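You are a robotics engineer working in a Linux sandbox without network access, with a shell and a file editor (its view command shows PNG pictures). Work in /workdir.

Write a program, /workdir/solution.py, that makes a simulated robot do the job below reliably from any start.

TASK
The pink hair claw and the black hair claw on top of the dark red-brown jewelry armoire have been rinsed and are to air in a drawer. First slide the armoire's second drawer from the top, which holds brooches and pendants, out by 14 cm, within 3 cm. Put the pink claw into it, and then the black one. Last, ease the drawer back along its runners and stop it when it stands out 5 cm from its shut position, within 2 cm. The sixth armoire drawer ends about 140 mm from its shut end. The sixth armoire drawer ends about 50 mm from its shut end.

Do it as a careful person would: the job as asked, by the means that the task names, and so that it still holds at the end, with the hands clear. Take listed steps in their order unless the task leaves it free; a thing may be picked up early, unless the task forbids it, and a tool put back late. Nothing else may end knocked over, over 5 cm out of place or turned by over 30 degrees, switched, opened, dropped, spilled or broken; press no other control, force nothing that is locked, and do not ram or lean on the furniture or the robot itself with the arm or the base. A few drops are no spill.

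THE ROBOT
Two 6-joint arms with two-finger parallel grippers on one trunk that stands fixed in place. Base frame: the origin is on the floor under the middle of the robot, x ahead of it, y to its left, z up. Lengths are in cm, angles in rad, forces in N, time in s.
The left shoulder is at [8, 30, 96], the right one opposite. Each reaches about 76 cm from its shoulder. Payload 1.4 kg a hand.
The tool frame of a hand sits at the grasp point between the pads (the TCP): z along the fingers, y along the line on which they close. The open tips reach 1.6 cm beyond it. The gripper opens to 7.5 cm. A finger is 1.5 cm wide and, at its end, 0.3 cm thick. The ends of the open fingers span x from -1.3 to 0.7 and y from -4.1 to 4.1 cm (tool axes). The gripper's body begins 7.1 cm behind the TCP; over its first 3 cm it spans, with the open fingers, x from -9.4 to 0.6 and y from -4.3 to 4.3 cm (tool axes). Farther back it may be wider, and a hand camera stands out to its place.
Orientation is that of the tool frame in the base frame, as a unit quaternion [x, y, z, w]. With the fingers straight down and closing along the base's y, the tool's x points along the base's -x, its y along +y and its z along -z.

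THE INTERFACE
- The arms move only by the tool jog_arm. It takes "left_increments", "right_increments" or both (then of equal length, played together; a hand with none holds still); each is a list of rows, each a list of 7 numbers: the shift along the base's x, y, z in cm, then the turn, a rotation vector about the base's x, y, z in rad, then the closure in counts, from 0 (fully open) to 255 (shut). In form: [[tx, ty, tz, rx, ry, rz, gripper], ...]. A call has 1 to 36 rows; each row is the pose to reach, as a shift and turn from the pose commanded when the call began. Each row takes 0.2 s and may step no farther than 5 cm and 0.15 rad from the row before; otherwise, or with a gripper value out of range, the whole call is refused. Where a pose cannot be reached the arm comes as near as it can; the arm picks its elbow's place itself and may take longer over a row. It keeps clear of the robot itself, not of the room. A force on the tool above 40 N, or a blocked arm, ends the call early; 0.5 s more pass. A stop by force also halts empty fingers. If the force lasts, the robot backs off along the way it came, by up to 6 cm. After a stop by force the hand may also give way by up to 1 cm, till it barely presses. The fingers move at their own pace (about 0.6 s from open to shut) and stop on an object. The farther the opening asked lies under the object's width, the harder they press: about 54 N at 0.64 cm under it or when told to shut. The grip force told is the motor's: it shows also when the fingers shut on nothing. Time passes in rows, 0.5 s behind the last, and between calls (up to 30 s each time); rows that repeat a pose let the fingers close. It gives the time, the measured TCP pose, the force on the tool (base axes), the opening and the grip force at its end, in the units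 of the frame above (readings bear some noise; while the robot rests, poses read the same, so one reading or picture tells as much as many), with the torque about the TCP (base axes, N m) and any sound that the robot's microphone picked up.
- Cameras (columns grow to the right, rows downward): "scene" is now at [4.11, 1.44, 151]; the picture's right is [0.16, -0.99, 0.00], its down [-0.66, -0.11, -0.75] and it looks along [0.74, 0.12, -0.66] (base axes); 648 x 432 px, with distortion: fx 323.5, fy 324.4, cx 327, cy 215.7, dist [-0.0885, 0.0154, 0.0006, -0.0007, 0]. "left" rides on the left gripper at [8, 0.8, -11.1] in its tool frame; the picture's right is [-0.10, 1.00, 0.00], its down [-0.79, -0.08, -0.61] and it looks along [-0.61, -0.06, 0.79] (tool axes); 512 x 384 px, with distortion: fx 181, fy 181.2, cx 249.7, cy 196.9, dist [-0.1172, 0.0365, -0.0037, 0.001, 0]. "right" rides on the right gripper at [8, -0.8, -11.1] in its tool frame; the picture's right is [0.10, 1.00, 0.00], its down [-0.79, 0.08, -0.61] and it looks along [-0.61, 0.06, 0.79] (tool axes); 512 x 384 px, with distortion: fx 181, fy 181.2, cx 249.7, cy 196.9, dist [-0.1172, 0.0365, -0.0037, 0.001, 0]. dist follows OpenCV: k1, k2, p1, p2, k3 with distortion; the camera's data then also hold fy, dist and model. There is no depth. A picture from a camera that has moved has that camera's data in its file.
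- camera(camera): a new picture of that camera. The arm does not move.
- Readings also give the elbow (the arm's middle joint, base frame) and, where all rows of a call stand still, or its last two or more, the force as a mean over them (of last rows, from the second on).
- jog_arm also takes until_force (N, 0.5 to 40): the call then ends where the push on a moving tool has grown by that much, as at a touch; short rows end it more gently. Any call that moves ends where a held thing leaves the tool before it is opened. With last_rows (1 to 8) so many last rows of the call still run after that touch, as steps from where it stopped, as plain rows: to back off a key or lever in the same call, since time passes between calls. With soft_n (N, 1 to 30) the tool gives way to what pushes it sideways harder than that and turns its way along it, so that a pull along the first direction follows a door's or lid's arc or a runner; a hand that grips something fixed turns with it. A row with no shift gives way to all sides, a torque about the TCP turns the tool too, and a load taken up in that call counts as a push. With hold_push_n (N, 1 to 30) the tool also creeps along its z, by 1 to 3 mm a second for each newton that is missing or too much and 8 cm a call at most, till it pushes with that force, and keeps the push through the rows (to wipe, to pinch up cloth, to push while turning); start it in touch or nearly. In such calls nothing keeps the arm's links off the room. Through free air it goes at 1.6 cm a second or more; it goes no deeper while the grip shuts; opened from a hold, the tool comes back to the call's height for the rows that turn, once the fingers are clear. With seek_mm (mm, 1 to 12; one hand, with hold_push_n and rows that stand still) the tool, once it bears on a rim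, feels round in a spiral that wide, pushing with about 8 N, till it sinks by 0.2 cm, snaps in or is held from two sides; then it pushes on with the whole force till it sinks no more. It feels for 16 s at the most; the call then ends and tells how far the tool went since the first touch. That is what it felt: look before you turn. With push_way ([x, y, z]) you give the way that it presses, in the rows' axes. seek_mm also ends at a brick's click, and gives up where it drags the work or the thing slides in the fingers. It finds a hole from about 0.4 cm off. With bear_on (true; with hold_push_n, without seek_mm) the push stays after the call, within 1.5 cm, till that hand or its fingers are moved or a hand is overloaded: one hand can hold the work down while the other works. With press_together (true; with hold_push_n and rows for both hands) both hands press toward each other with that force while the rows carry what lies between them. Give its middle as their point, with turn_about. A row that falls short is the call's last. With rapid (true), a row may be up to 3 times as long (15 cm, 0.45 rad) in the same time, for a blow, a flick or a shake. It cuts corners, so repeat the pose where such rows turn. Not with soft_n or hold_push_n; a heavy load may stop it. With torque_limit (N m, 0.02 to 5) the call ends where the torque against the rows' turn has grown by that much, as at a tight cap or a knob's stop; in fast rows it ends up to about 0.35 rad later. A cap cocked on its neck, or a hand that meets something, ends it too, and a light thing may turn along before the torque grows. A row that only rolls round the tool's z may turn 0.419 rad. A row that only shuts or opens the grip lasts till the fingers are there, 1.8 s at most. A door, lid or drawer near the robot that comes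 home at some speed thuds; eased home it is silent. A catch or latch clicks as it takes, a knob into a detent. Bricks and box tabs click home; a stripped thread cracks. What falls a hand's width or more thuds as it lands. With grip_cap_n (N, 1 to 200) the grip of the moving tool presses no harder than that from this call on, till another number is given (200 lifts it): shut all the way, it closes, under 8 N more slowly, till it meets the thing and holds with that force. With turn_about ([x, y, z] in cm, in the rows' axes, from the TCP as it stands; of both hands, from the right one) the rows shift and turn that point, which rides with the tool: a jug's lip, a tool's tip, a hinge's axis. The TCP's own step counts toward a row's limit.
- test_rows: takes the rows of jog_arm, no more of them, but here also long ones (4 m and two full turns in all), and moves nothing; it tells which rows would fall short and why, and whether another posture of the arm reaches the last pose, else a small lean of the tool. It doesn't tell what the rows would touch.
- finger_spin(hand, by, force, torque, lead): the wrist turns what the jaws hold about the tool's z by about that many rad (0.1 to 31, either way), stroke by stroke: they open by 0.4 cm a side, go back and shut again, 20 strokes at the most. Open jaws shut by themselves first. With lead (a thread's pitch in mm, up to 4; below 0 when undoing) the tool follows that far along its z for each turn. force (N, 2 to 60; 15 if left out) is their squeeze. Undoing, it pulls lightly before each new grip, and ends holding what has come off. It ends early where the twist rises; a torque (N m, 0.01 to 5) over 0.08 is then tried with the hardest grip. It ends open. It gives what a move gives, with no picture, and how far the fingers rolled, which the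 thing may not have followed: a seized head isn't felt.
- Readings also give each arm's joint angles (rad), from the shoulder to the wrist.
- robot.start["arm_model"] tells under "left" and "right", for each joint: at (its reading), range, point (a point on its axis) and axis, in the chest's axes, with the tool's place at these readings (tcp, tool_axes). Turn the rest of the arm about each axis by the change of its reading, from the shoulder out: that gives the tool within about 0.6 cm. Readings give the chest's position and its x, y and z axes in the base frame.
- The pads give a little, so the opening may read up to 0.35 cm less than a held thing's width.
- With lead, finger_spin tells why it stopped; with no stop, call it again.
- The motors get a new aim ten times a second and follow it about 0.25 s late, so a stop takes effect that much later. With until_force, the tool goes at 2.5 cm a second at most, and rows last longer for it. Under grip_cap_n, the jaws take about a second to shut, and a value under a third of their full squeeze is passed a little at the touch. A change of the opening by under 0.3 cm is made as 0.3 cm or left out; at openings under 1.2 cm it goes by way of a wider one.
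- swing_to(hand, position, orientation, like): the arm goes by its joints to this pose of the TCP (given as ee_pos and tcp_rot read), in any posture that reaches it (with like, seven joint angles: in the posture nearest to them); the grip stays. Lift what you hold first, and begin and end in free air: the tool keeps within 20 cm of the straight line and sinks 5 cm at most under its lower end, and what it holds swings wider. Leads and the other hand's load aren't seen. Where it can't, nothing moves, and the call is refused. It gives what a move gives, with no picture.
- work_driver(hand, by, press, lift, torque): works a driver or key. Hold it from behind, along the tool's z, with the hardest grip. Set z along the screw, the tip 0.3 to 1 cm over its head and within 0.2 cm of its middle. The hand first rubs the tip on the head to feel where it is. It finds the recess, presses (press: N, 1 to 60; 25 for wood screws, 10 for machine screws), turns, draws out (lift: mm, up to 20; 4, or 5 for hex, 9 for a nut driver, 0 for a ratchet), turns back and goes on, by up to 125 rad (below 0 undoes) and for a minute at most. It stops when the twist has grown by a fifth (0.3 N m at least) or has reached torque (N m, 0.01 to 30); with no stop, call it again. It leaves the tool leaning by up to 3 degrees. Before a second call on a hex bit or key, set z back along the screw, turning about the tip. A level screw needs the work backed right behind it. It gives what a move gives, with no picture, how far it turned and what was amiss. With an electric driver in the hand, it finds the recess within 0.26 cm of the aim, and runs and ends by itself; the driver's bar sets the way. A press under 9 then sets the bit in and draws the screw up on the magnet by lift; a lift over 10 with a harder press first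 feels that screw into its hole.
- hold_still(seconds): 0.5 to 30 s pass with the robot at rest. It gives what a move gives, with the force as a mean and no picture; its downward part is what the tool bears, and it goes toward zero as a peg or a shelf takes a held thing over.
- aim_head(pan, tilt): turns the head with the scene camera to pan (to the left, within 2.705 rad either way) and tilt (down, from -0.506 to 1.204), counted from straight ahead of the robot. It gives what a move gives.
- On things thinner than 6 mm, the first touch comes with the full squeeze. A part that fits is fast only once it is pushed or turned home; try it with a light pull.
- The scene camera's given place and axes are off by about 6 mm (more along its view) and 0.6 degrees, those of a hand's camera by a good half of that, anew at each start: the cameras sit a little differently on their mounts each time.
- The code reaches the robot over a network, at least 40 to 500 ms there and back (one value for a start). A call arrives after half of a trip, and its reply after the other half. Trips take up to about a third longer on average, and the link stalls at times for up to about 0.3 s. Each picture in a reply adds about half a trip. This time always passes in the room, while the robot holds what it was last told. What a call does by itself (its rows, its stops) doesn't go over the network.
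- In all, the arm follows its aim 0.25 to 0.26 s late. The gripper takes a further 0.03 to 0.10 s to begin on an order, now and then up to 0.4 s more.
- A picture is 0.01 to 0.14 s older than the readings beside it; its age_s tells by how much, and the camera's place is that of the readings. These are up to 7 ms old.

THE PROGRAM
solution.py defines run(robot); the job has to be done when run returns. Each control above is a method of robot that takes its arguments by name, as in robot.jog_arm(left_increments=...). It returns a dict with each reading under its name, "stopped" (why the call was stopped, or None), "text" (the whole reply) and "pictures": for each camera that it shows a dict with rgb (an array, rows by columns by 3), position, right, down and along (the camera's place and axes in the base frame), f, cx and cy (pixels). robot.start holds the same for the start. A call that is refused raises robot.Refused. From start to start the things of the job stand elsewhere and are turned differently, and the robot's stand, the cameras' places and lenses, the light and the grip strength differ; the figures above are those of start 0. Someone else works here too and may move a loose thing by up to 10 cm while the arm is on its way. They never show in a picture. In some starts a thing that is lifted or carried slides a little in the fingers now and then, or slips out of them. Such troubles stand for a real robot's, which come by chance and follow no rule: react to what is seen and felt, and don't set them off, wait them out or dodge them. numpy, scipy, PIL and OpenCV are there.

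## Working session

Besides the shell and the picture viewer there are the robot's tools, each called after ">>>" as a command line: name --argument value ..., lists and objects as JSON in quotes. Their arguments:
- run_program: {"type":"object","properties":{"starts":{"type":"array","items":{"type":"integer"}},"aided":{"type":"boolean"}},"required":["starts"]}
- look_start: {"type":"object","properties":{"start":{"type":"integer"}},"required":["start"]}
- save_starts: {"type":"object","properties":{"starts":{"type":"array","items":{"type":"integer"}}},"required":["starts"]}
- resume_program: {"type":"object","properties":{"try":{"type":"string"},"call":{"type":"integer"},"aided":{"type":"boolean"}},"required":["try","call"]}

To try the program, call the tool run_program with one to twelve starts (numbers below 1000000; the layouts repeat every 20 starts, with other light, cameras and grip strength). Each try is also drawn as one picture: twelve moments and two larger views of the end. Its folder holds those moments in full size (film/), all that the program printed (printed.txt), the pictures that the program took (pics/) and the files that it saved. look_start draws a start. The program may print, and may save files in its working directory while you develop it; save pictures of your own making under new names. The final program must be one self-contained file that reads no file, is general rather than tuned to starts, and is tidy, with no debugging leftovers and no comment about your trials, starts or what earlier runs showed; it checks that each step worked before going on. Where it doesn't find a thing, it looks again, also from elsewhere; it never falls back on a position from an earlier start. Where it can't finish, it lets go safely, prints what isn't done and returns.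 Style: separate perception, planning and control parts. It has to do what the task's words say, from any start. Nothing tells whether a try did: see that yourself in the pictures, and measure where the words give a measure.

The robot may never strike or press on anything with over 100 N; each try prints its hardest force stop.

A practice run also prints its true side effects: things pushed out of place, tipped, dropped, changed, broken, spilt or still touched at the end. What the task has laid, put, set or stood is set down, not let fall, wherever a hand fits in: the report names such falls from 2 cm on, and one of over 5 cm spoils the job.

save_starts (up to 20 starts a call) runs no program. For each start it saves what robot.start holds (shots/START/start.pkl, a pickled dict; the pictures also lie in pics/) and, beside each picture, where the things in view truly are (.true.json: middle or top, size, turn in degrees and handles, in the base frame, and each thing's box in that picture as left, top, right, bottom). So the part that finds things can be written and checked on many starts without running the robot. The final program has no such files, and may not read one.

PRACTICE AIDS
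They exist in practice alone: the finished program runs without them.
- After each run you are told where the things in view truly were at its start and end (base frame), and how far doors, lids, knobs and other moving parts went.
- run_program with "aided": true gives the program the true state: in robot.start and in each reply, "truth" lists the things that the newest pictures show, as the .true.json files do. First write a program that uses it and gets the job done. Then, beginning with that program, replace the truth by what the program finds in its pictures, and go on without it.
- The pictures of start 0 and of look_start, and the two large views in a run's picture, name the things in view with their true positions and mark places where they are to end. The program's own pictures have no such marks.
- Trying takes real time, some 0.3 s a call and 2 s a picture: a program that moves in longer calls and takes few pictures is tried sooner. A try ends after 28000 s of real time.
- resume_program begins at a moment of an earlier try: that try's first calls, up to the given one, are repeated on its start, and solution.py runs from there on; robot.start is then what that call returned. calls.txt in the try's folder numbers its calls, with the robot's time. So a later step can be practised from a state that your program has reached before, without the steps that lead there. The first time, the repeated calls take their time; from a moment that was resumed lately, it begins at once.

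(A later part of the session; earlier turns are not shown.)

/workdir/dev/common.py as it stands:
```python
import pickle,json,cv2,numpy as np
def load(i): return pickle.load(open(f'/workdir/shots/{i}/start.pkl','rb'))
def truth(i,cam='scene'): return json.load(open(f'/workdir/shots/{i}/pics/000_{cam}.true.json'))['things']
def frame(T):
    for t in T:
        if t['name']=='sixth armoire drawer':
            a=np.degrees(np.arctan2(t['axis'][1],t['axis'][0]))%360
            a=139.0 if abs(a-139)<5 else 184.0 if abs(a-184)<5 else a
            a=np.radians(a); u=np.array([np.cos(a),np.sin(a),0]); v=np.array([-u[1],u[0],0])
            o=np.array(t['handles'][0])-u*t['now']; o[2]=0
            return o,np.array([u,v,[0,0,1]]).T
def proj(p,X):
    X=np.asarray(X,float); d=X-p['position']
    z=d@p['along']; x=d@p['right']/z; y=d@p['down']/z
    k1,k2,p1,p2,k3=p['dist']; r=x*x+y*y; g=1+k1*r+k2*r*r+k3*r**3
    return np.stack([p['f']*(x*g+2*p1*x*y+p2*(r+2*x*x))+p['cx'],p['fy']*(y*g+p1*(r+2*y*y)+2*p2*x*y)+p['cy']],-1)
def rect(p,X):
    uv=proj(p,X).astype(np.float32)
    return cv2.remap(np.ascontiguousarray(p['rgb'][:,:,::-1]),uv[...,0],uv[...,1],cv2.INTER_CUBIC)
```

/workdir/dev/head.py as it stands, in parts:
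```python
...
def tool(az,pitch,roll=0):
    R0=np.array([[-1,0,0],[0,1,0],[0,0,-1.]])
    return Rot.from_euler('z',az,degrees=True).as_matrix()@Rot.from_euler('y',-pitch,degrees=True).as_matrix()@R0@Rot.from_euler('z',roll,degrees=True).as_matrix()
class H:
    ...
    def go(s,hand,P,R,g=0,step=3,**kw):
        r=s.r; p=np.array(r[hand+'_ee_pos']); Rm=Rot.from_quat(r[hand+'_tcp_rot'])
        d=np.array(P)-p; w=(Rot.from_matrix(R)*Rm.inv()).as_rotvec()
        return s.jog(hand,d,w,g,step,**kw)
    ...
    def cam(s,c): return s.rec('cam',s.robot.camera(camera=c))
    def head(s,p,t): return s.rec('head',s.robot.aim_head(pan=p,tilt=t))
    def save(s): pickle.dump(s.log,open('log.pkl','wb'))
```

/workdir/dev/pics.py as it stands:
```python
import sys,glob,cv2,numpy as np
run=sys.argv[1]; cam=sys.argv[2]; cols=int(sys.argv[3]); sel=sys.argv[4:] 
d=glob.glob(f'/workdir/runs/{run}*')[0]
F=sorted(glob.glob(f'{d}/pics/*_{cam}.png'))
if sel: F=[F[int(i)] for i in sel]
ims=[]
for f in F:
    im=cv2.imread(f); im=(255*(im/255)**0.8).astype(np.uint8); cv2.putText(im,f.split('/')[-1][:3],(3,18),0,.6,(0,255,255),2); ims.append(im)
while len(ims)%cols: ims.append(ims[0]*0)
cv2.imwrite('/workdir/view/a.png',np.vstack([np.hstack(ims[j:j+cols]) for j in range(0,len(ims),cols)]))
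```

View /workdir/view/a.png

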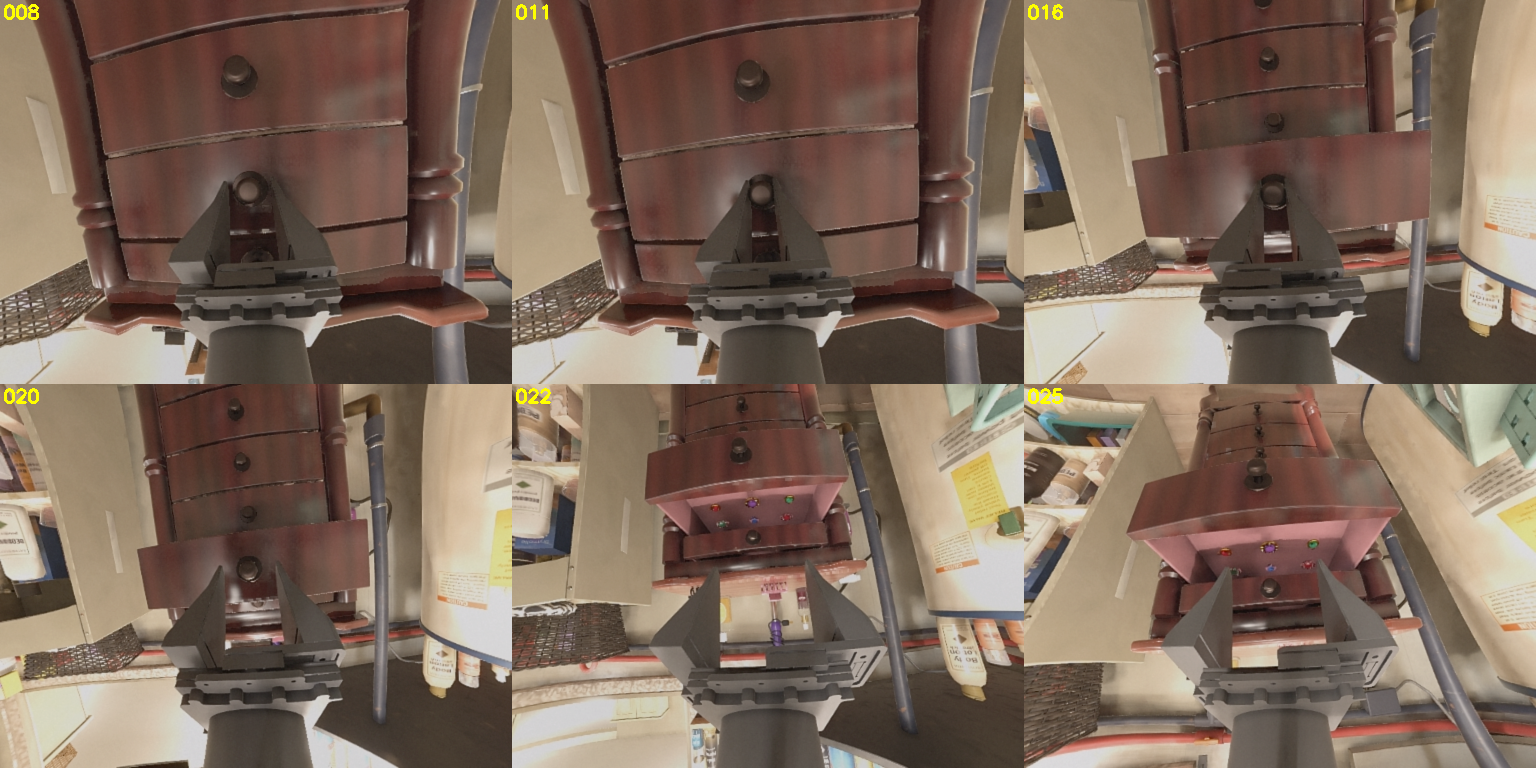

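View /workdir/view/b.png

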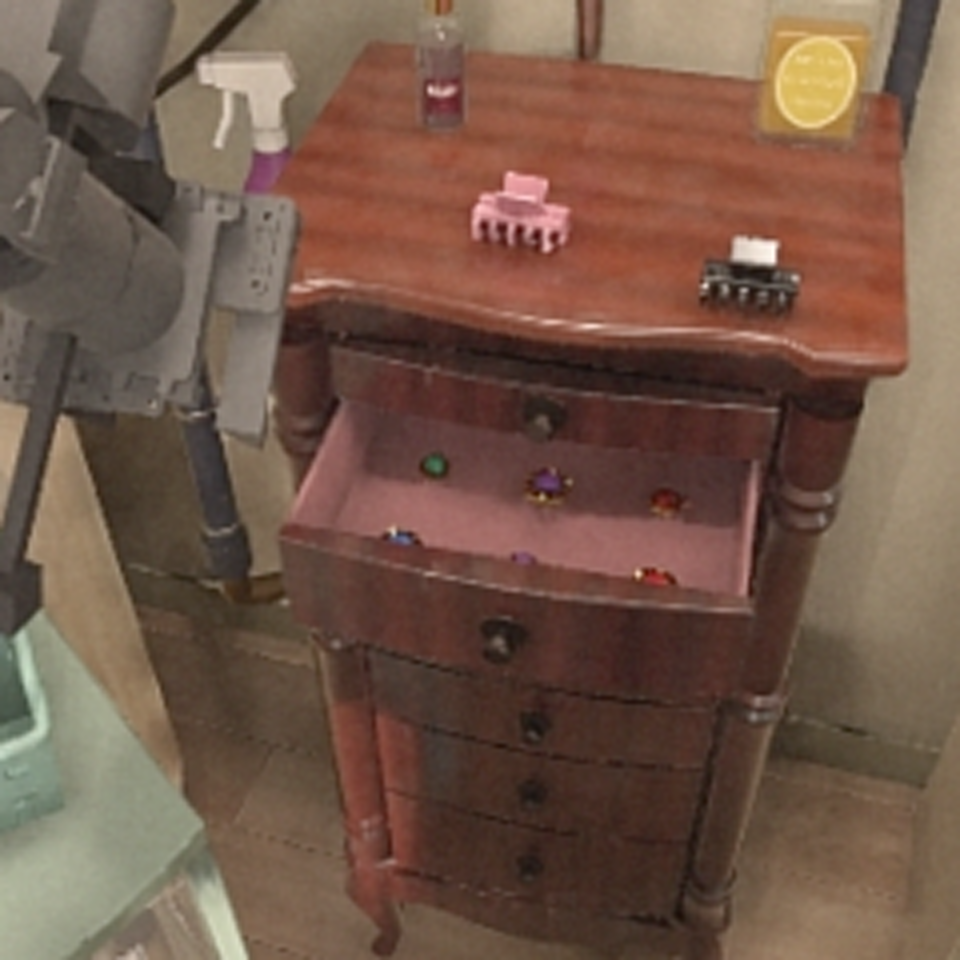

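```bash
cd /workdir; cat > dev/gt.py <<'E'
"""true camera pose from the practice boxes (development only)"""
from common import *
from scipy.spatial.transform import Rotation as Rot
from scipy.optimize import least_squares
import itertools
S=np.array(list(itertools.product((-.5,.5),repeat=3)))
def moved(p,x):
    E=Rot.from_rotvec(x[:3]).as_matrix(); q=dict(p); q['position']=p['position']+x[3:6]
    for k in('right','down','along'): q[k]=E@p[k]
    return q
def corners(t):
    R=Rot.from_euler('z',t['yaw'],degrees=True).as_matrix()
    return np.array(t['centre'])+(S*t['size'])@R.T
def fit(p,T,verbose=False):
    H,W=p['rgb'].shape[:2]
    it=[(corners(t),np.array(t['box'],float),t['name']) for t in T if 'box' in t and len(t.get('size',[]))==3 and t.get('tilt')==0]
    def res(x):
        q=moved(p,x); o=[]
        for C,b,n in it:
            uv=proj(q,C); m=np.array([b[0]>0,b[1]>0,b[2]<W-1,b[3]<H-1])
            o.append((np.r_[uv.min(0),uv.max(0)]-b)*m)
        return np.concatenate(o+[x[:3]*2,x[3:]*.1])
    r=least_squares(res,np.zeros(6),loss='soft_l1',f_scale=.7)
    if verbose:
        for (C,b,n),e in zip(it,r.fun[:-6].reshape(-1,4)): print('  ',n,e.round(1))
    return r.x,len(it),np.median(np.abs(r.fun))
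if __name__=='__main__':
    for i,c in ((0,'scene'),(7,'scene'),(0,'left')):
        x,n,e=fit(load(i)['pictures'][c],truth(i,c),True); print(i,c,np.degrees(x[:3]).round(2),x[3:].round(2),n,e)
    import glob
    log=pickle.load(open(glob.glob('/workdir/runs/005*')[0]+'/log.pkl','rb'))
    print([ (t['name'],t.get('box')) for t in log[-3][1]['truth']])
E
cd dev; python3 gt.py; ls ../runs/005*/pics | head -20
```

```text
   hair claw [-0.1 -1.7  4.1  7.4]
   hair claw [-1.4 -3.   2.3  3.8]
   round hairbrush [-0.4 -6.1 26.4 15.9]
   witch hazel bottle cap [ 0.1 -0.6  5.2  2.9]
   shower caddy [ -5.6 -24.1   2.3   1.1]
   bubble bath bottle [-4.6 -8.4  2.7  0.3]
   witch hazel bottle [-2.2 -6.7  6.8  2.5]
   cologne bottle [-7.3 -8.8  1.4 -0.3]
   cologne bottle cap [-6.4  0.5 -2.4  5.4]
0 scene [-0.81  8.51 -3.86] [6.69 4.11 9.5 ] 9 2.4527814367930603
   hair claw [ 0.2 -1.   3.2  4.8]
   hair claw [-3.1 -4.8  0.1  4.9]
   deodorant stick cap [-1.  -7.8  0.  10.1]
   deodorant stick [  0.2 -15.4  34.9   0.6]
   glass dish [-9.  -9.9 -0.4  6.4]
   shower caddy [ -0.2 -34.6   9.   14.5]
7 scene [0.54 1.08 0.24] [-0.11 -0.91  0.99] 6 2.091174711259441
   face wash tube [ -9.1 -19.7  28.5  45.5]
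   witch hazel bottle cap [-7.7 -1.9 -2.  -0.2]
   shower caddy [-6.7 -9.9 35.9 10.8]
   witch hazel bottle [-8.5 -3.4  7.   9.6]
0 left [-2.76 -4.22  3.4 ] [-0.01 -0.    0.01] 4 6.863567714101265
[('sixth armoire drawer', None), ('hair claw', None), ('sixth armoire drawer tray', None), ('hair claw', None), ('brooch', None), ('black hair claw jaw', None), ('pink hair claw jaw', None), ('brooch', None), ('pendant', None), ('pendant', None), ('top armoire drawer', None), ('pendant', None), ('armoire lid', None), ('brooch', None), ('brooch', None), ('fifth armoire drawer', None)]
000_left.json
000_left.png
000_right.json
000_right.png
000_scene.json
000_scene.png
006_left.json
006_left.png
008_left.json
008_left.png
011_left.json
011_left.png
014_left.json
014_left.png
016_left.json
016_left.png
017_scene.json
017_scene.png
020_left.json
020_left.png
```

```bash
cd /workdir; cat >> dev/common.py <<'E'
import glob
from scipy.spatial.transform import Rotation as Rot
from scipy.optimize import least_squares
def runlog(n): return pickle.load(open(glob.glob(f'/workdir/runs/{n:03d}*')[0]+'/log.pkl','rb'))
def moved(p,x):
    E=Rot.from_rotvec(x[:3]).as_matrix(); q=dict(p); q['position']=p['position']+x[3:6]
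    for k in('right','down','along'): q[k]=E@p[k]
    return q
def gamma(im,g=.7): return (255*(im/255)**g).astype(np.uint8)
def grid(im,a0,b0,s,sa=1,sb=1,step=5):
    H,W=im.shape[:2]; ov=im.copy()
    for g in range(-100,150,step):
        y=int(round((g-a0)*s*sa)); x=int(round((g-b0)*s*sb))
        if 0<=y<H: cv2.line(ov,(0,y),(W,y),(0,255,255)); cv2.putText(im,str(g),(0,y),0,.4,(0,255,255))
        if 0<=x<W: cv2.line(ov,(x,0),(x,H),(0,255,255)); cv2.putText(im,str(g),(x,12),0,.4,(0,255,255))
    return cv2.addWeighted(im,.75,ov,.25,0)
E
cat > dev/v4.py <<'E'
from common import *
log=runlog(5); P=[list(r['pictures'].values())[0] for t,r in log if t=='cam']
for t,r in log:
    for x in r.get('truth',[]):
        if x['name'] in('brooch','pendant'): print(x['name'],x['centre'],end=';')
    if any(x['name']=='pendant' for x in r.get('truth',[])): print()
cv2.imwrite('/workdir/view/a.png',cv2.resize(gamma(P[8]['rgb'][40:300,90:420,::-1]),None,fx=4,fy=4,interpolation=cv2.INTER_CUBIC))
cv2.imwrite('/workdir/view/b.png',cv2.resize(gamma(P[0]['rgb'][0:340,60:450,::-1]),None,fx=3,fy=3,interpolation=cv2.INTER_CUBIC))
E
cd dev; python3 v4.py | sort -u | tail -3
```

```text
brooch [61.1, 8.5, 84.5];brooch [68.8, 18.1, 84.5];pendant [68.4, 26.8, 84.5];pendant [69.8, 9.3, 84.5];pendant [77.3, 18.5, 84.5];brooch [76.5, 27.4, 84.5];brooch [77.7, 9.5, 84.5];
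brooch [61.1, 8.5, 84.5];brooch [68.8, 18.1, 84.5];pendant [69.8, 9.3, 84.5];pendant [68.4, 26.8, 84.5];
pendant [68.4, 26.8, 84.5];brooch [61.1, 8.5, 84.5];brooch [68.8, 18.1, 84.5];
```

View /workdir/view/a.png

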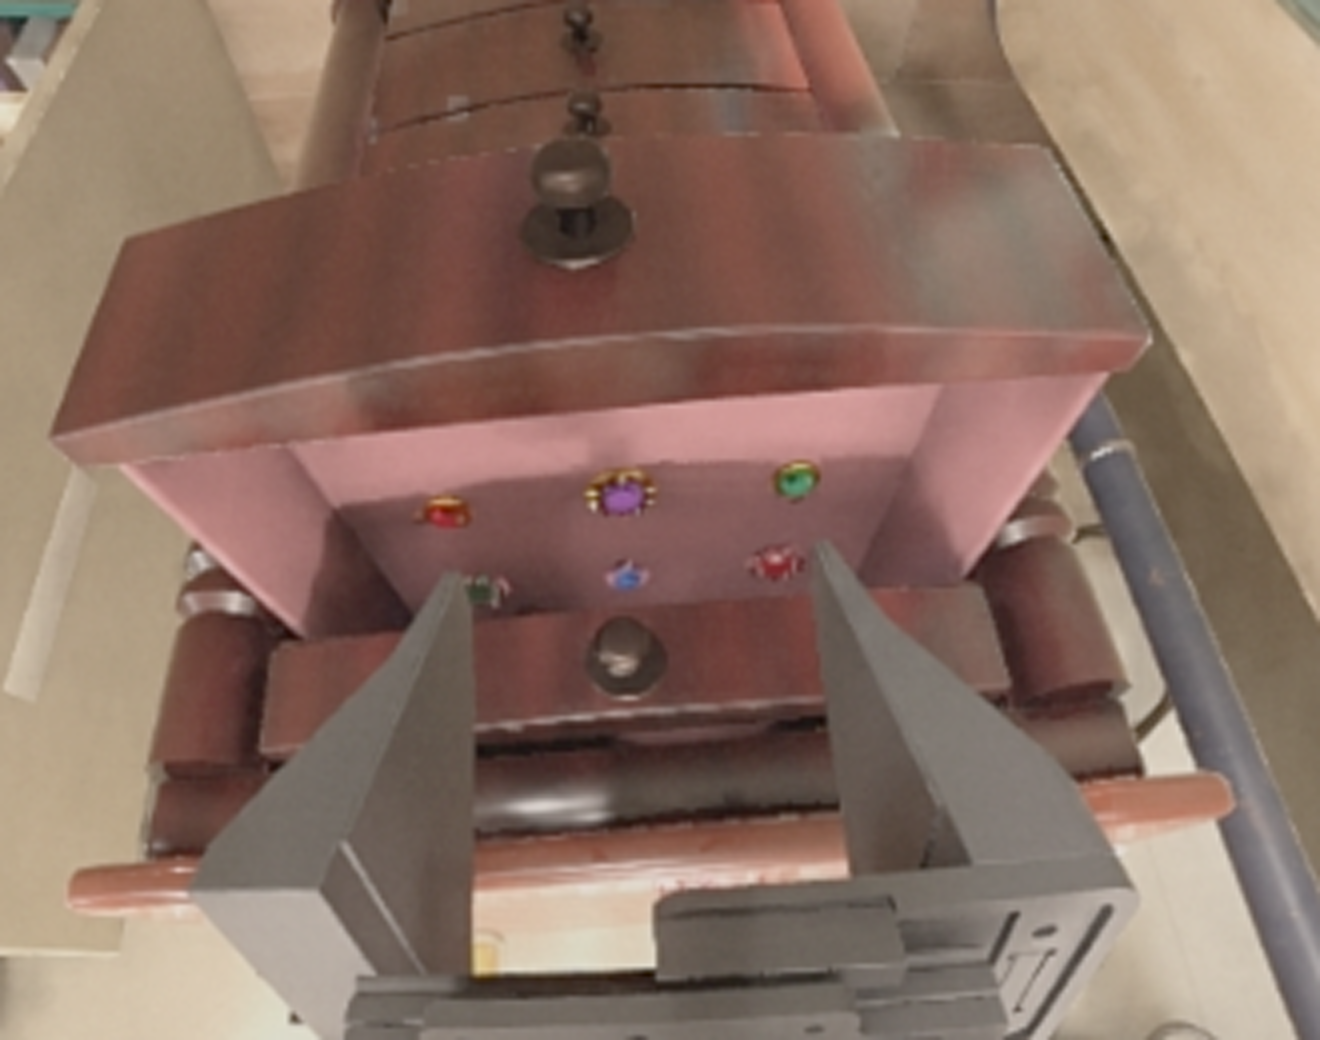

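View /workdir/view/b.png

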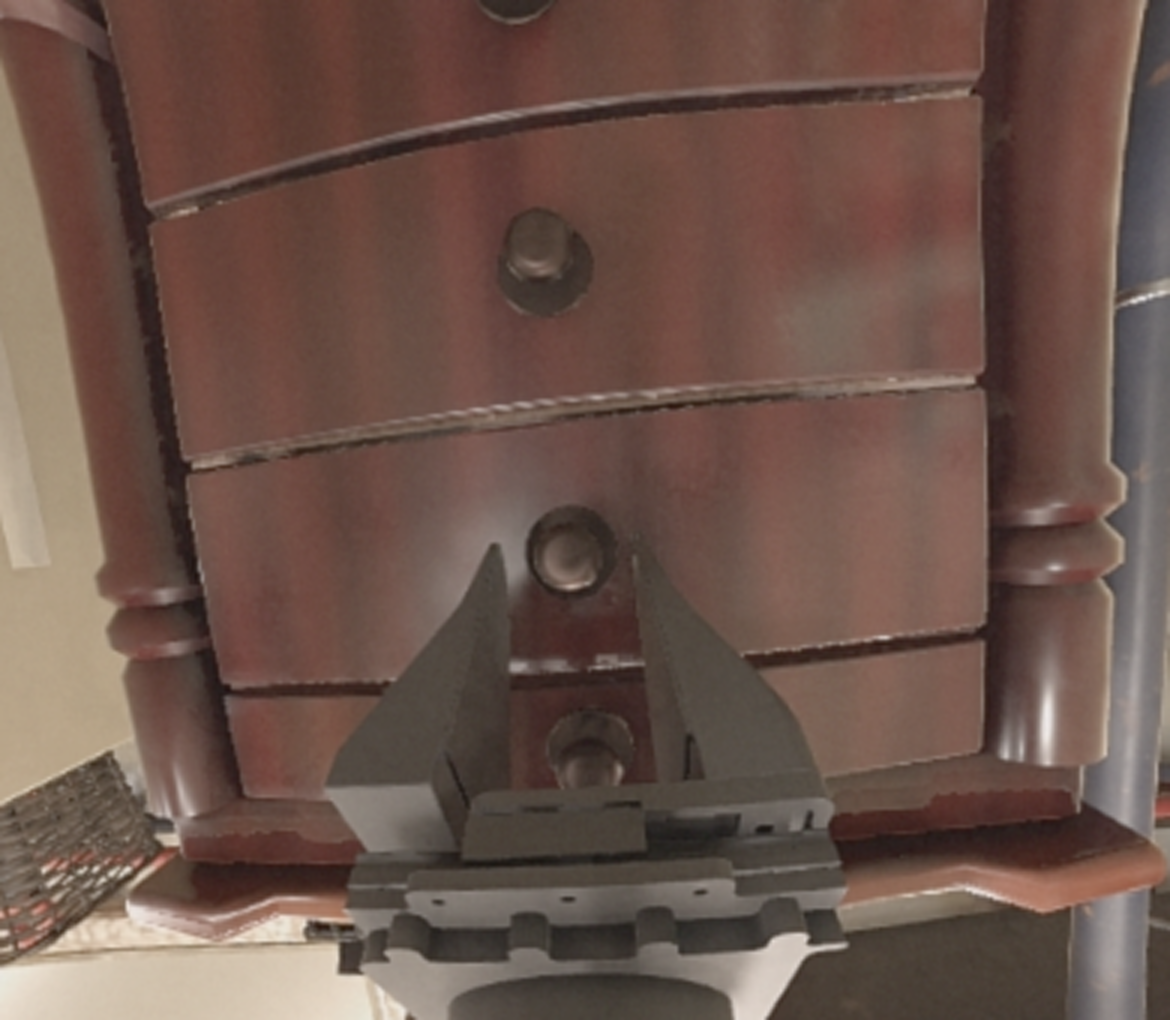

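```bash
cd /workdir; cat > dev/ba0.py <<'E'
from common import *
log=runlog(5); P=[]; 
for t,r in log:
    if 'left_ee_pos' in r: last=r
    if t=='cam': P.append((list(r['pictures'].values())[0],np.array(last['left_ee_pos'])))
o,R=frame(truth(1)); inv=lambda x:(np.array(x)-o)@R
names=dict(hw=15.5,ue=-3.8,uc=-1.9,ub=-4.95,z5=73.0,z6=82.4,z7=91.8,z8=97.5,g=.15,uh=0,zw=90,vw=14.8,lw=22,lu=-2.5,nu=-1.5,nv=18,pu=.2)
K=list(names)
def obs(d):
    D=13.1; hw,ue,uc,ub,g=[d[k] for k in('hw','ue','uc','ub','g')]
    A=[(inv([69.8,9.3,84.8]),448,513),(inv([68.8,18.1,84.8]),622,497),(inv([68.4,26.8,84.8]),795,481),(inv([77.3,18.5,84.8]),628,577),(inv([76.5,27.4,84.8]),775,562),
       ([D+uc+d['pu'],0,87.8],577,228),([D+d['uh'],0,87.8],571,175),([uc+d['pu'],0,95],627,657),
       ([D+ue,hw,d['z6']+g],125,241),([D+ue,-hw,d['z6']+g],1045,146),([D+ue,hw,d['z7']-g],52,438),([D+ue,-hw,d['z7']-g],1150,341),
       ([D+ub,hw,d['z7']-g],82,467),([D+ub,-hw,d['z7']-g],1128,369),([D+uc,0,d['z7']-g],590,345),([D+ub,0,d['z7']-g],597,408),
       ([ue,hw,d['z7']+g],272,644),([ue,-hw,d['z7']+g],988,586),([ue,hw,d['z8']],263,756),([ue,-hw,d['z8']],1010,692),
       ([d['lu'],d['lw'],102.2],68,890),([d['lu'],-d['lw'],102.2],1235,795)]
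    B=[([ue,hw,d['z5']+g],152,225),([ue,-hw,d['z5']+g],980,97),([ue,hw,d['z6']-g],187,462),([ue,-hw,d['z6']-g],984,375),
       ([ue,hw,d['z6']+g],188,475),([ue,-hw,d['z6']+g],986,388),([ue,hw,d['z7']-g],225,685),([ue,-hw,d['z7']-g],987,625),
       ([ue,hw,d['z7']+g],228,697),([ue,-hw,d['z7']+g],983,640),([ue,hw,d['z8']],243,797),([ue,-hw,d['z8']],982,750),
       ([uc+d['pu'],0,78.5],546,268),([uc+d['pu'],0,87.8],571,550),([uc+d['pu'],0,95],591,748),([uc,0,d['z6']],560,408),([uc,0,d['z7']],585,675),
       ([d['lu'],d['lw'],102.2],130,905),([d['lu'],-d['lw'],102.2],1162,865),([d['nu'],d['nv'],102.2],215,935),([d['nu'],-d['nv'],102.2],1043,908)]
    return [(P[8],A,(90,40),4),(P[0],B,(60,0),3)]
def res(x):
    d=dict(zip(K,x[12:])); out=[]
    for j,((p,_),O,off,s) in enumerate(obs(d)):
        X=o+np.array([a[0] for a in O])@R.T; uv=np.array([a[1:] for a in O])/s-.5+off
        out.append((proj(moved(p,x[6*j:6*j+6]),X)-uv).ravel())
    return np.concatenate(out+[(x[12:]-list(names.values()))*.02,[(d['pu']-.2)*10]])
r=least_squares(res,np.r_[np.zeros(12),list(names.values())],loss='soft_l1')
print(dict(zip(K,r.x[12:].round(2).tolist()))); print(np.abs(r.fun).round(1)[:86])
for j,k in enumerate((8,0)):
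    x=r.x[6*j:6*j+6]; p,tcp=P[k]
    print(np.degrees(x[:3]).round(2),x[3:].round(2),'tcp err',(p['position']+x[3:]+Rot.from_rotvec(x[:3]).apply(tcp-p['position'])-tcp).round(2))
E
cd dev; python3 ba0.py
```

```text
{'hw': 15.1, 'ue': -3.65, 'uc': -2.54, 'ub': -4.84, 'z5': 73.63, 'z6': 83.18, 'z7': 92.28, 'z8': 97.15, 'g': 0.26, 'uh': -0.81, 'zw': 90.0, 'vw': 14.8, 'lw': 22.03, 'lu': -3.05, 'nu': -1.21, 'nv': 16.07, 'pu': 0.22}
[0.5 0.5 0.3 0.8 1.3 0.  0.3 0.6 1.2 0.6 0.6 0.1 0.4 0.  0.  1.1 0.7 0.9
 0.1 0.7 0.7 0.7 0.5 0.9 0.6 0.1 0.2 0.3 1.  0.2 0.4 0.3 0.7 1.5 1.8 0.3
 0.5 0.6 0.3 0.8 0.4 0.6 1.6 1.4 0.  0.2 0.2 0.2 0.5 0.3 0.1 0.5 0.1 0.2
 0.5 0.3 0.4 0.7 0.8 0.  0.6 0.6 0.4 0.4 1.7 0.2 0.8 0.9 0.  0.3 0.4 0.
 0.1 0.4 0.1 1.6 0.2 0.2 0.1 0.3 0.8 0.3 0.6 0.5 0.4 0.5]
[1.75 3.67 1.89] [ 0.38 -0.    0.04] tcp err [-0.02  0.59 -0.75]
[0.55 3.95 1.73] [ 0.38  0.08 -0.99] tcp err [ 0.51  0.47 -1.93]
```

```bash
cd /workdir; cat dev/head.py > solution.py; cat >> solution.py <<'E'
def run(robot):
    h=H(robot); h.rec=lambda tag,r,hand=None,f=h.rec:f(tag,r)
    h.go('right',[30,-28,112],tool(0,45))
    h.head(-0.3,0.9)
    for roll,g in ((50,0),(50,150),(-40,150),(-40,0),(105,0)):
        h.go('right',[30,2,123],tool(80,90,roll),g)
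        h.cam('scene')
    h.go('right',[30,-20,118],tool(30,60))
    for P,a in (((46,-30,113),(0,35)),((47,-30,110),(0,20)),((47,-30,109.5),(45,20)),((48,-30,109.5),(80,15)),((48,-30,109.5),(-45,20)),((57,-25,112),(20,50)),((58,-23,110),(30,50))):
        h.go('right',P,tool(*a)); h.cam('right')
    h.go('right',[35,-35,115],tool(0,60))
    h.cam('scene')
    h.save()
E
```

```text
(no output)
```

>>> run_program --starts '[13]' --aided true

```text
start 13: the program ran to its end; ended at 37 s after 29 calls; force stops 0; side effects: none; picture: runs/006_start13/film.png
truly, at the start (base frame, cm): sixth armoire drawer middle [60.1, -26.8, 86.4], slid to 0.0 (shut 0.0, open 20.0); hair claw middle [47.7, -29.6, 105.2], turned 79.0 degrees; hair claw middle [61.9, -22.0, 105.2], turned 30.0 degrees; scrunchie middle [45.4, 34.6, 73.6]; round hairbrush middle [58.6, 30.7, 79.2], turned -135.0 degrees; witch hazel bottle cap middle [58.6, 37.3, 82.2], turned -105.0 degrees; face wash tube middle [58.3, 23.3, 81.7], turned -105.0 degrees; witch hazel bottle middle [58.6, 37.3, 77.5], turned -105.0 degrees; pink hair claw jaw middle [49.4, -29.9, 104.4], turned to -0.0 degrees (shut 0.0, open 45.0); shower caddy middle [63.1, 29.0, 80.7], turned -93.0 degrees; blue lotion bottle pump middle [67.9, 29.2, 86.8], slid to -0.0 (shut 0.0, open 1.2); green bubble bath bottle flip top middle [67.5, 21.8, 83.0], turned to -0.0 degrees (shut 0.0, open 150.0); micellar water bottle cap middle [68.5, 36.2, 83.6], turned -105.0 degrees; lotion bottle middle [67.9, 28.8, 78.3], turned -93.0 degrees; bubble bath bottle middle [67.6, 21.8, 77.5], turned -93.0 degrees; micellar water bottle middle [68.5, 36.2, 78.3], turned -105.0 degrees
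truly, at the end (base frame, cm): sixth armoire drawer middle [60.1, -26.8, 86.4], slid to 0.0 (shut 0.0, open 20.0); hair claw middle [47.7, -29.6, 105.2], turned 79.0 degrees; hair claw middle [61.9, -22.0, 105.2], turned 30.0 degrees; scrunchie middle [45.4, 34.6, 73.6]; pink hair claw jaw middle [49.4, -29.9, 104.4], turned to -0.0 degrees (shut 0.0, open 45.0); round hairbrush middle [58.6, 30.7, 79.2], turned -135.0 degrees; witch hazel bottle cap middle [58.6, 37.3, 82.2], turned -105.0 degrees; face wash tube middle [58.3, 23.3, 81.7], turned -105.0 degrees; witch hazel bottle middle [58.6, 37.3, 77.5], turned -105.0 degrees; shower caddy middle [63.1, 29.0, 80.7], turned -93.0 degrees; blue lotion bottle pump middle [67.9, 29.2, 86.8], slid to -0.0 (shut 0.0, open 1.2); cologne bottle cap middle [61.1, -47.3, 116.6], turned -127.0 degrees; green bubble bath bottle flip top middle [67.5, 21.8, 83.0], turned to -0.0 degrees (shut 0.0, open 150.0); cologne bottle middle [61.1, -47.3, 110.0], turned -127.0 degrees; micellar water bottle cap middle [68.5, 36.2, 83.6], turned -105.0 degrees; lotion bottle middle [67.9, 28.8, 78.3], turned -93.0 degrees
truly, parts that move: sixth armoire drawer slides from 0 (shut) to 200 (open) mm: 0 at the start, 0 to 0 on the way, 0 at the end; pink hair claw jaw turns from 0 (shut) to 45 (open) degrees: -0 at the start, -0 to -0 on the way, -0 at the end; blue lotion bottle pump slides from 0 (shut) to 12 (open) mm: -0 at the start, -0 to -0 on the way, -0 at the end; green bubble bath bottle flip top turns from 0 (shut) to 150 (open) degrees: -0 at the start, -0 to -0 on the way, -0 at the end; armoire lid turns from 0 (shut) to 88 (open) degrees: -0 at the start, -0 to -0 on the way, -0 at the end; top armoire drawer slides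 from 0 (shut) to 200 (open) mm: 0 at the start, 0 to 0 on the way, 0 at the end; black hair claw jaw turns from 0 (shut) to 45 (open) degrees: -0 at the start, -0 to -0 on the way, -0 at the end; hair oil bottle button slides from 0 (shut) to 4 (open) mm: -0 at the start, -0 to -0 on the way, -0 at the end
```

```bash
cd /workdir; cat > dev/v2.py <<'E'
from common import *
log=runlog(6)
last=None; out=[]; hand=[]
for t,r in log:
    if 'left_ee_pos' in r: last=r
    if t=='cam' and 'right' in r['pictures']: hand.append(r['pictures']['right'])
    if t=='cam' and 'scene' in r['pictures'] and len(out)<4:
        p=r['pictures']['scene']; P=np.array(last['right_ee_pos']); R=Rot.from_quat(last['right_tcp_rot']).as_matrix()
        k=len(out); s=20
        Z,A=np.meshgrid(np.arange(5,-28,-1/s),np.arange(-14,12,1/s))
        if k in (0,1): X=np.stack([A,A*0+0,Z],-1)
        else: X=np.stack([A*0-4.4,A,Z],-1)
        im=gamma(rect(p,P+X@R.T))
        im2=np.ascontiguousarray(im)
        out.append(grid(im2,-14,5,s,1,-1,2)); print((p['position']-P)@R, last['right_finger_gap'])
cv2.imwrite('/workdir/view/b.png',np.vstack([np.hstack(out[:2]),np.hstack(out[2:4])]))
E
cd dev; python3 v2.py; python3 pics.py 006 right 3 1 2 3 4 5 7
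```

```text
[ 3.0498422  36.55349718 -9.04369981] 7.49
[ 2.60632382 37.08831547 -9.01031808] 3.1
[-37.01323383   3.37664928  -9.51716139] 3.1
[-36.9079636    2.48890866  -9.12902277] 7.46
```

View /workdir/view/b.png

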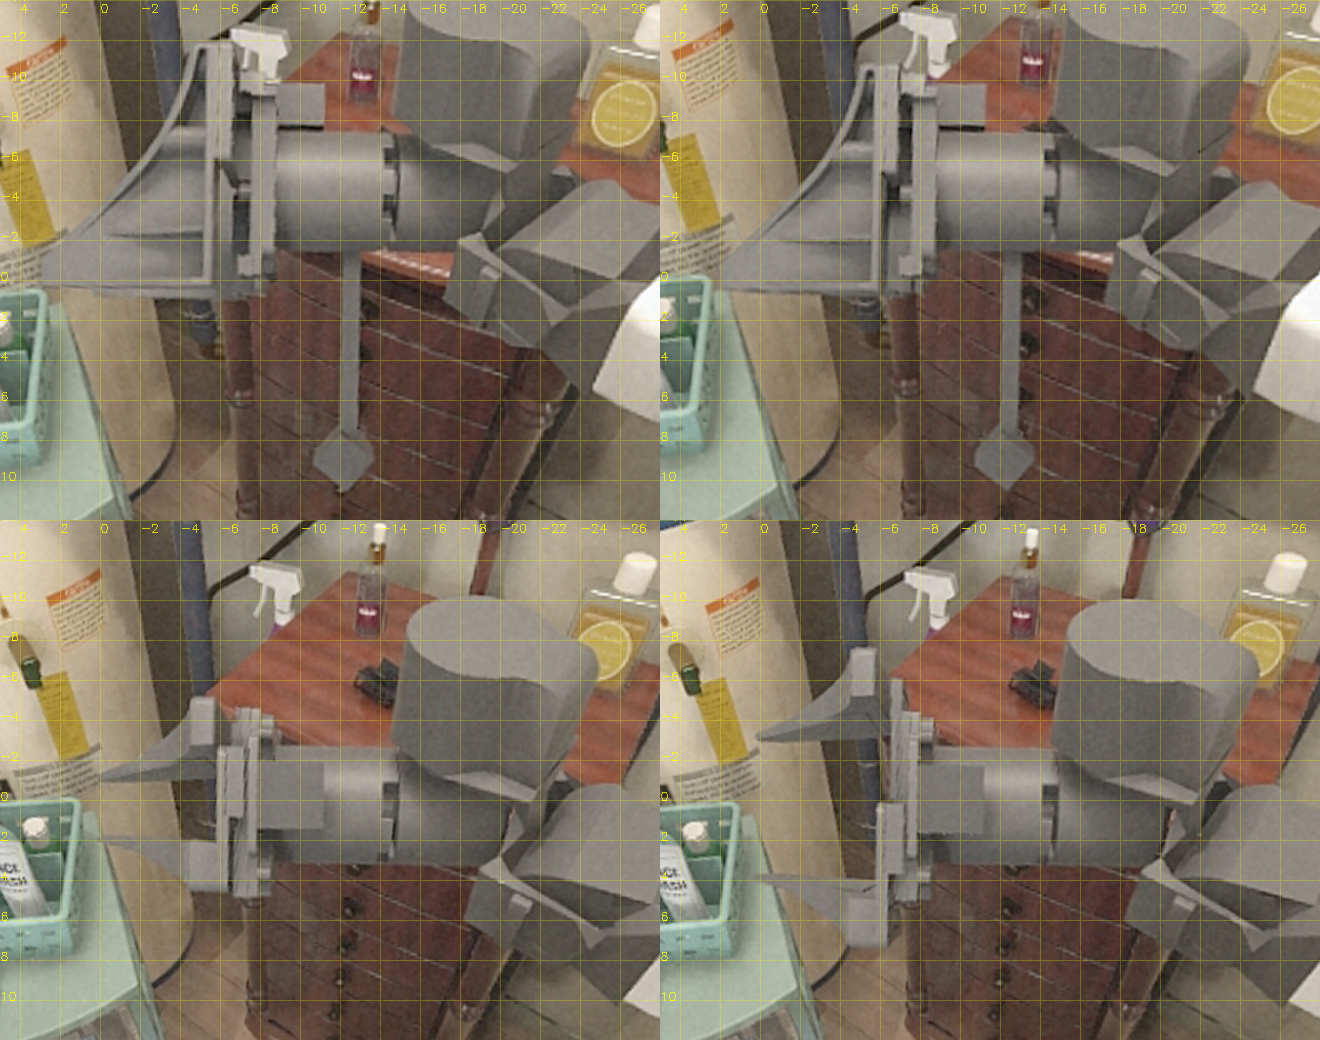

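View /workdir/view/a.png

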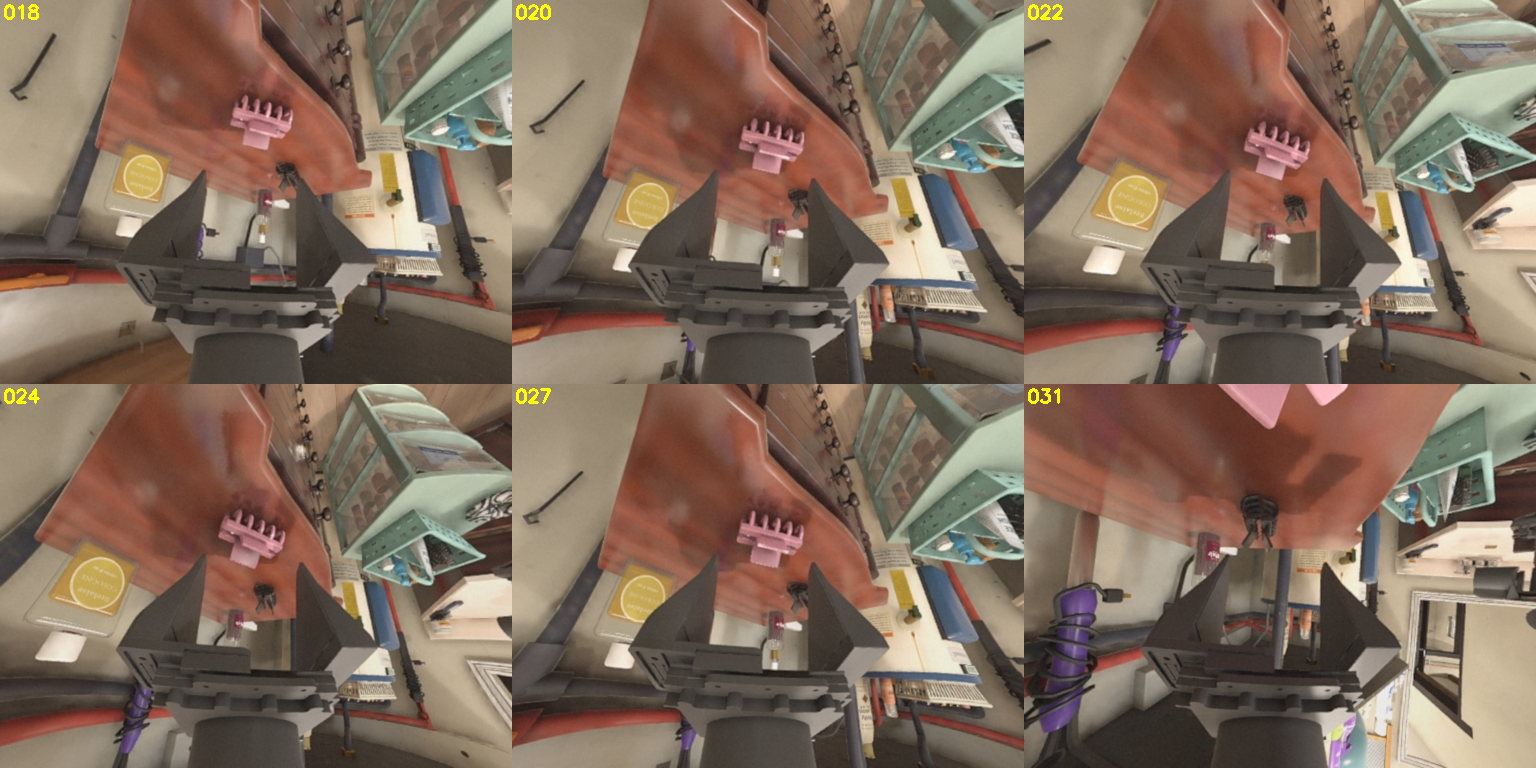

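```bash
cd /workdir/dev; cat > v5.py <<'E'
from common import *
log=runlog(6)
for t,r in log[12:]:
    if t=='go': print(r['stopped'],r['right_ee_pos'],r['right_joint angles'],[l for l in r['text'].split('\n') if 'short' in l or 'reach' in l])
H=[r['pictures']['right'] for t,r in log if t=='cam' and 'right' in r['pictures']]
a=H[2]['rgb'][105:185,205:305,::-1]; b=H[6]['rgb'][95:175,185:285,::-1]
S=[r['pictures']['scene'] for t,r in log if t=='cam' and 'scene' in r['pictures']][-1]
cv2.imwrite('/workdir/view/a.png',np.hstack([cv2.resize(gamma(x),None,fx=6,fy=6,interpolation=cv2.INTER_CUBIC) for x in(a,b)]))
E
python3 v5.py
```

```text
None [29.74, -19.99, 117.83] [0.283, -0.574, 0.0, 1.716, 0.969, 1.36, -0.106] []
None [45.93, -30.23, 113.27] [-0.003, 0.241, 0.0, 0.997, 1.283, 1.567, -0.024] []
None [46.83, -30.1, 111.0] [0.0, 0.475, 0.0, 0.698, 1.518, 1.573, -0.005] ['right hand out of reach, approached as far as the arm can: row 3 (row 3: joint 4 at its end (1 is at the shoulder); short by 1.1 cm and 0.105 rad)']
None [46.78, -29.92, 110.48] [-0.005, 0.489, 0.0, 0.693, 1.534, 1.511, -0.157] ['right hand out of reach, approached as far as the arm can: row 2 (row 2: joint 4 at its end (1 is at the shoulder); short by 0.2 cm and 0.052 rad)']
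None [46.8, -29.91, 110.04] [-0.007, 0.489, 0.0, 0.71, 1.529, 1.494, -0.218] ['right hand out of reach, approached as far as the arm can: row 1 (row 1: joint 4 at its end (1 is at the shoulder); short by 0.1 cm and 0.052 rad)']
None [46.9, -30.07, 109.98] [0.0, 0.497, 0.0, 0.7, 1.527, 1.571, -0.01] ['right hand out of reach, approached as far as the arm can: row 3 (row 3: joint 4 at its end (1 is at the shoulder); short by 0.3 cm and 0.105 rad)']
None [56.96, -25.17, 111.98] [0.038, 0.452, 0.0, 0.897, 0.946, 1.347, -0.19] []
None [58.05, -22.98, 109.78] [0.047, 0.524, 0.0, 0.873, 0.939, 1.21, -0.319] []
None [35.42, -34.84, 115.53] [-0.278, -0.508, 0.0, 1.817, 0.787, 1.325, -0.159] []
```

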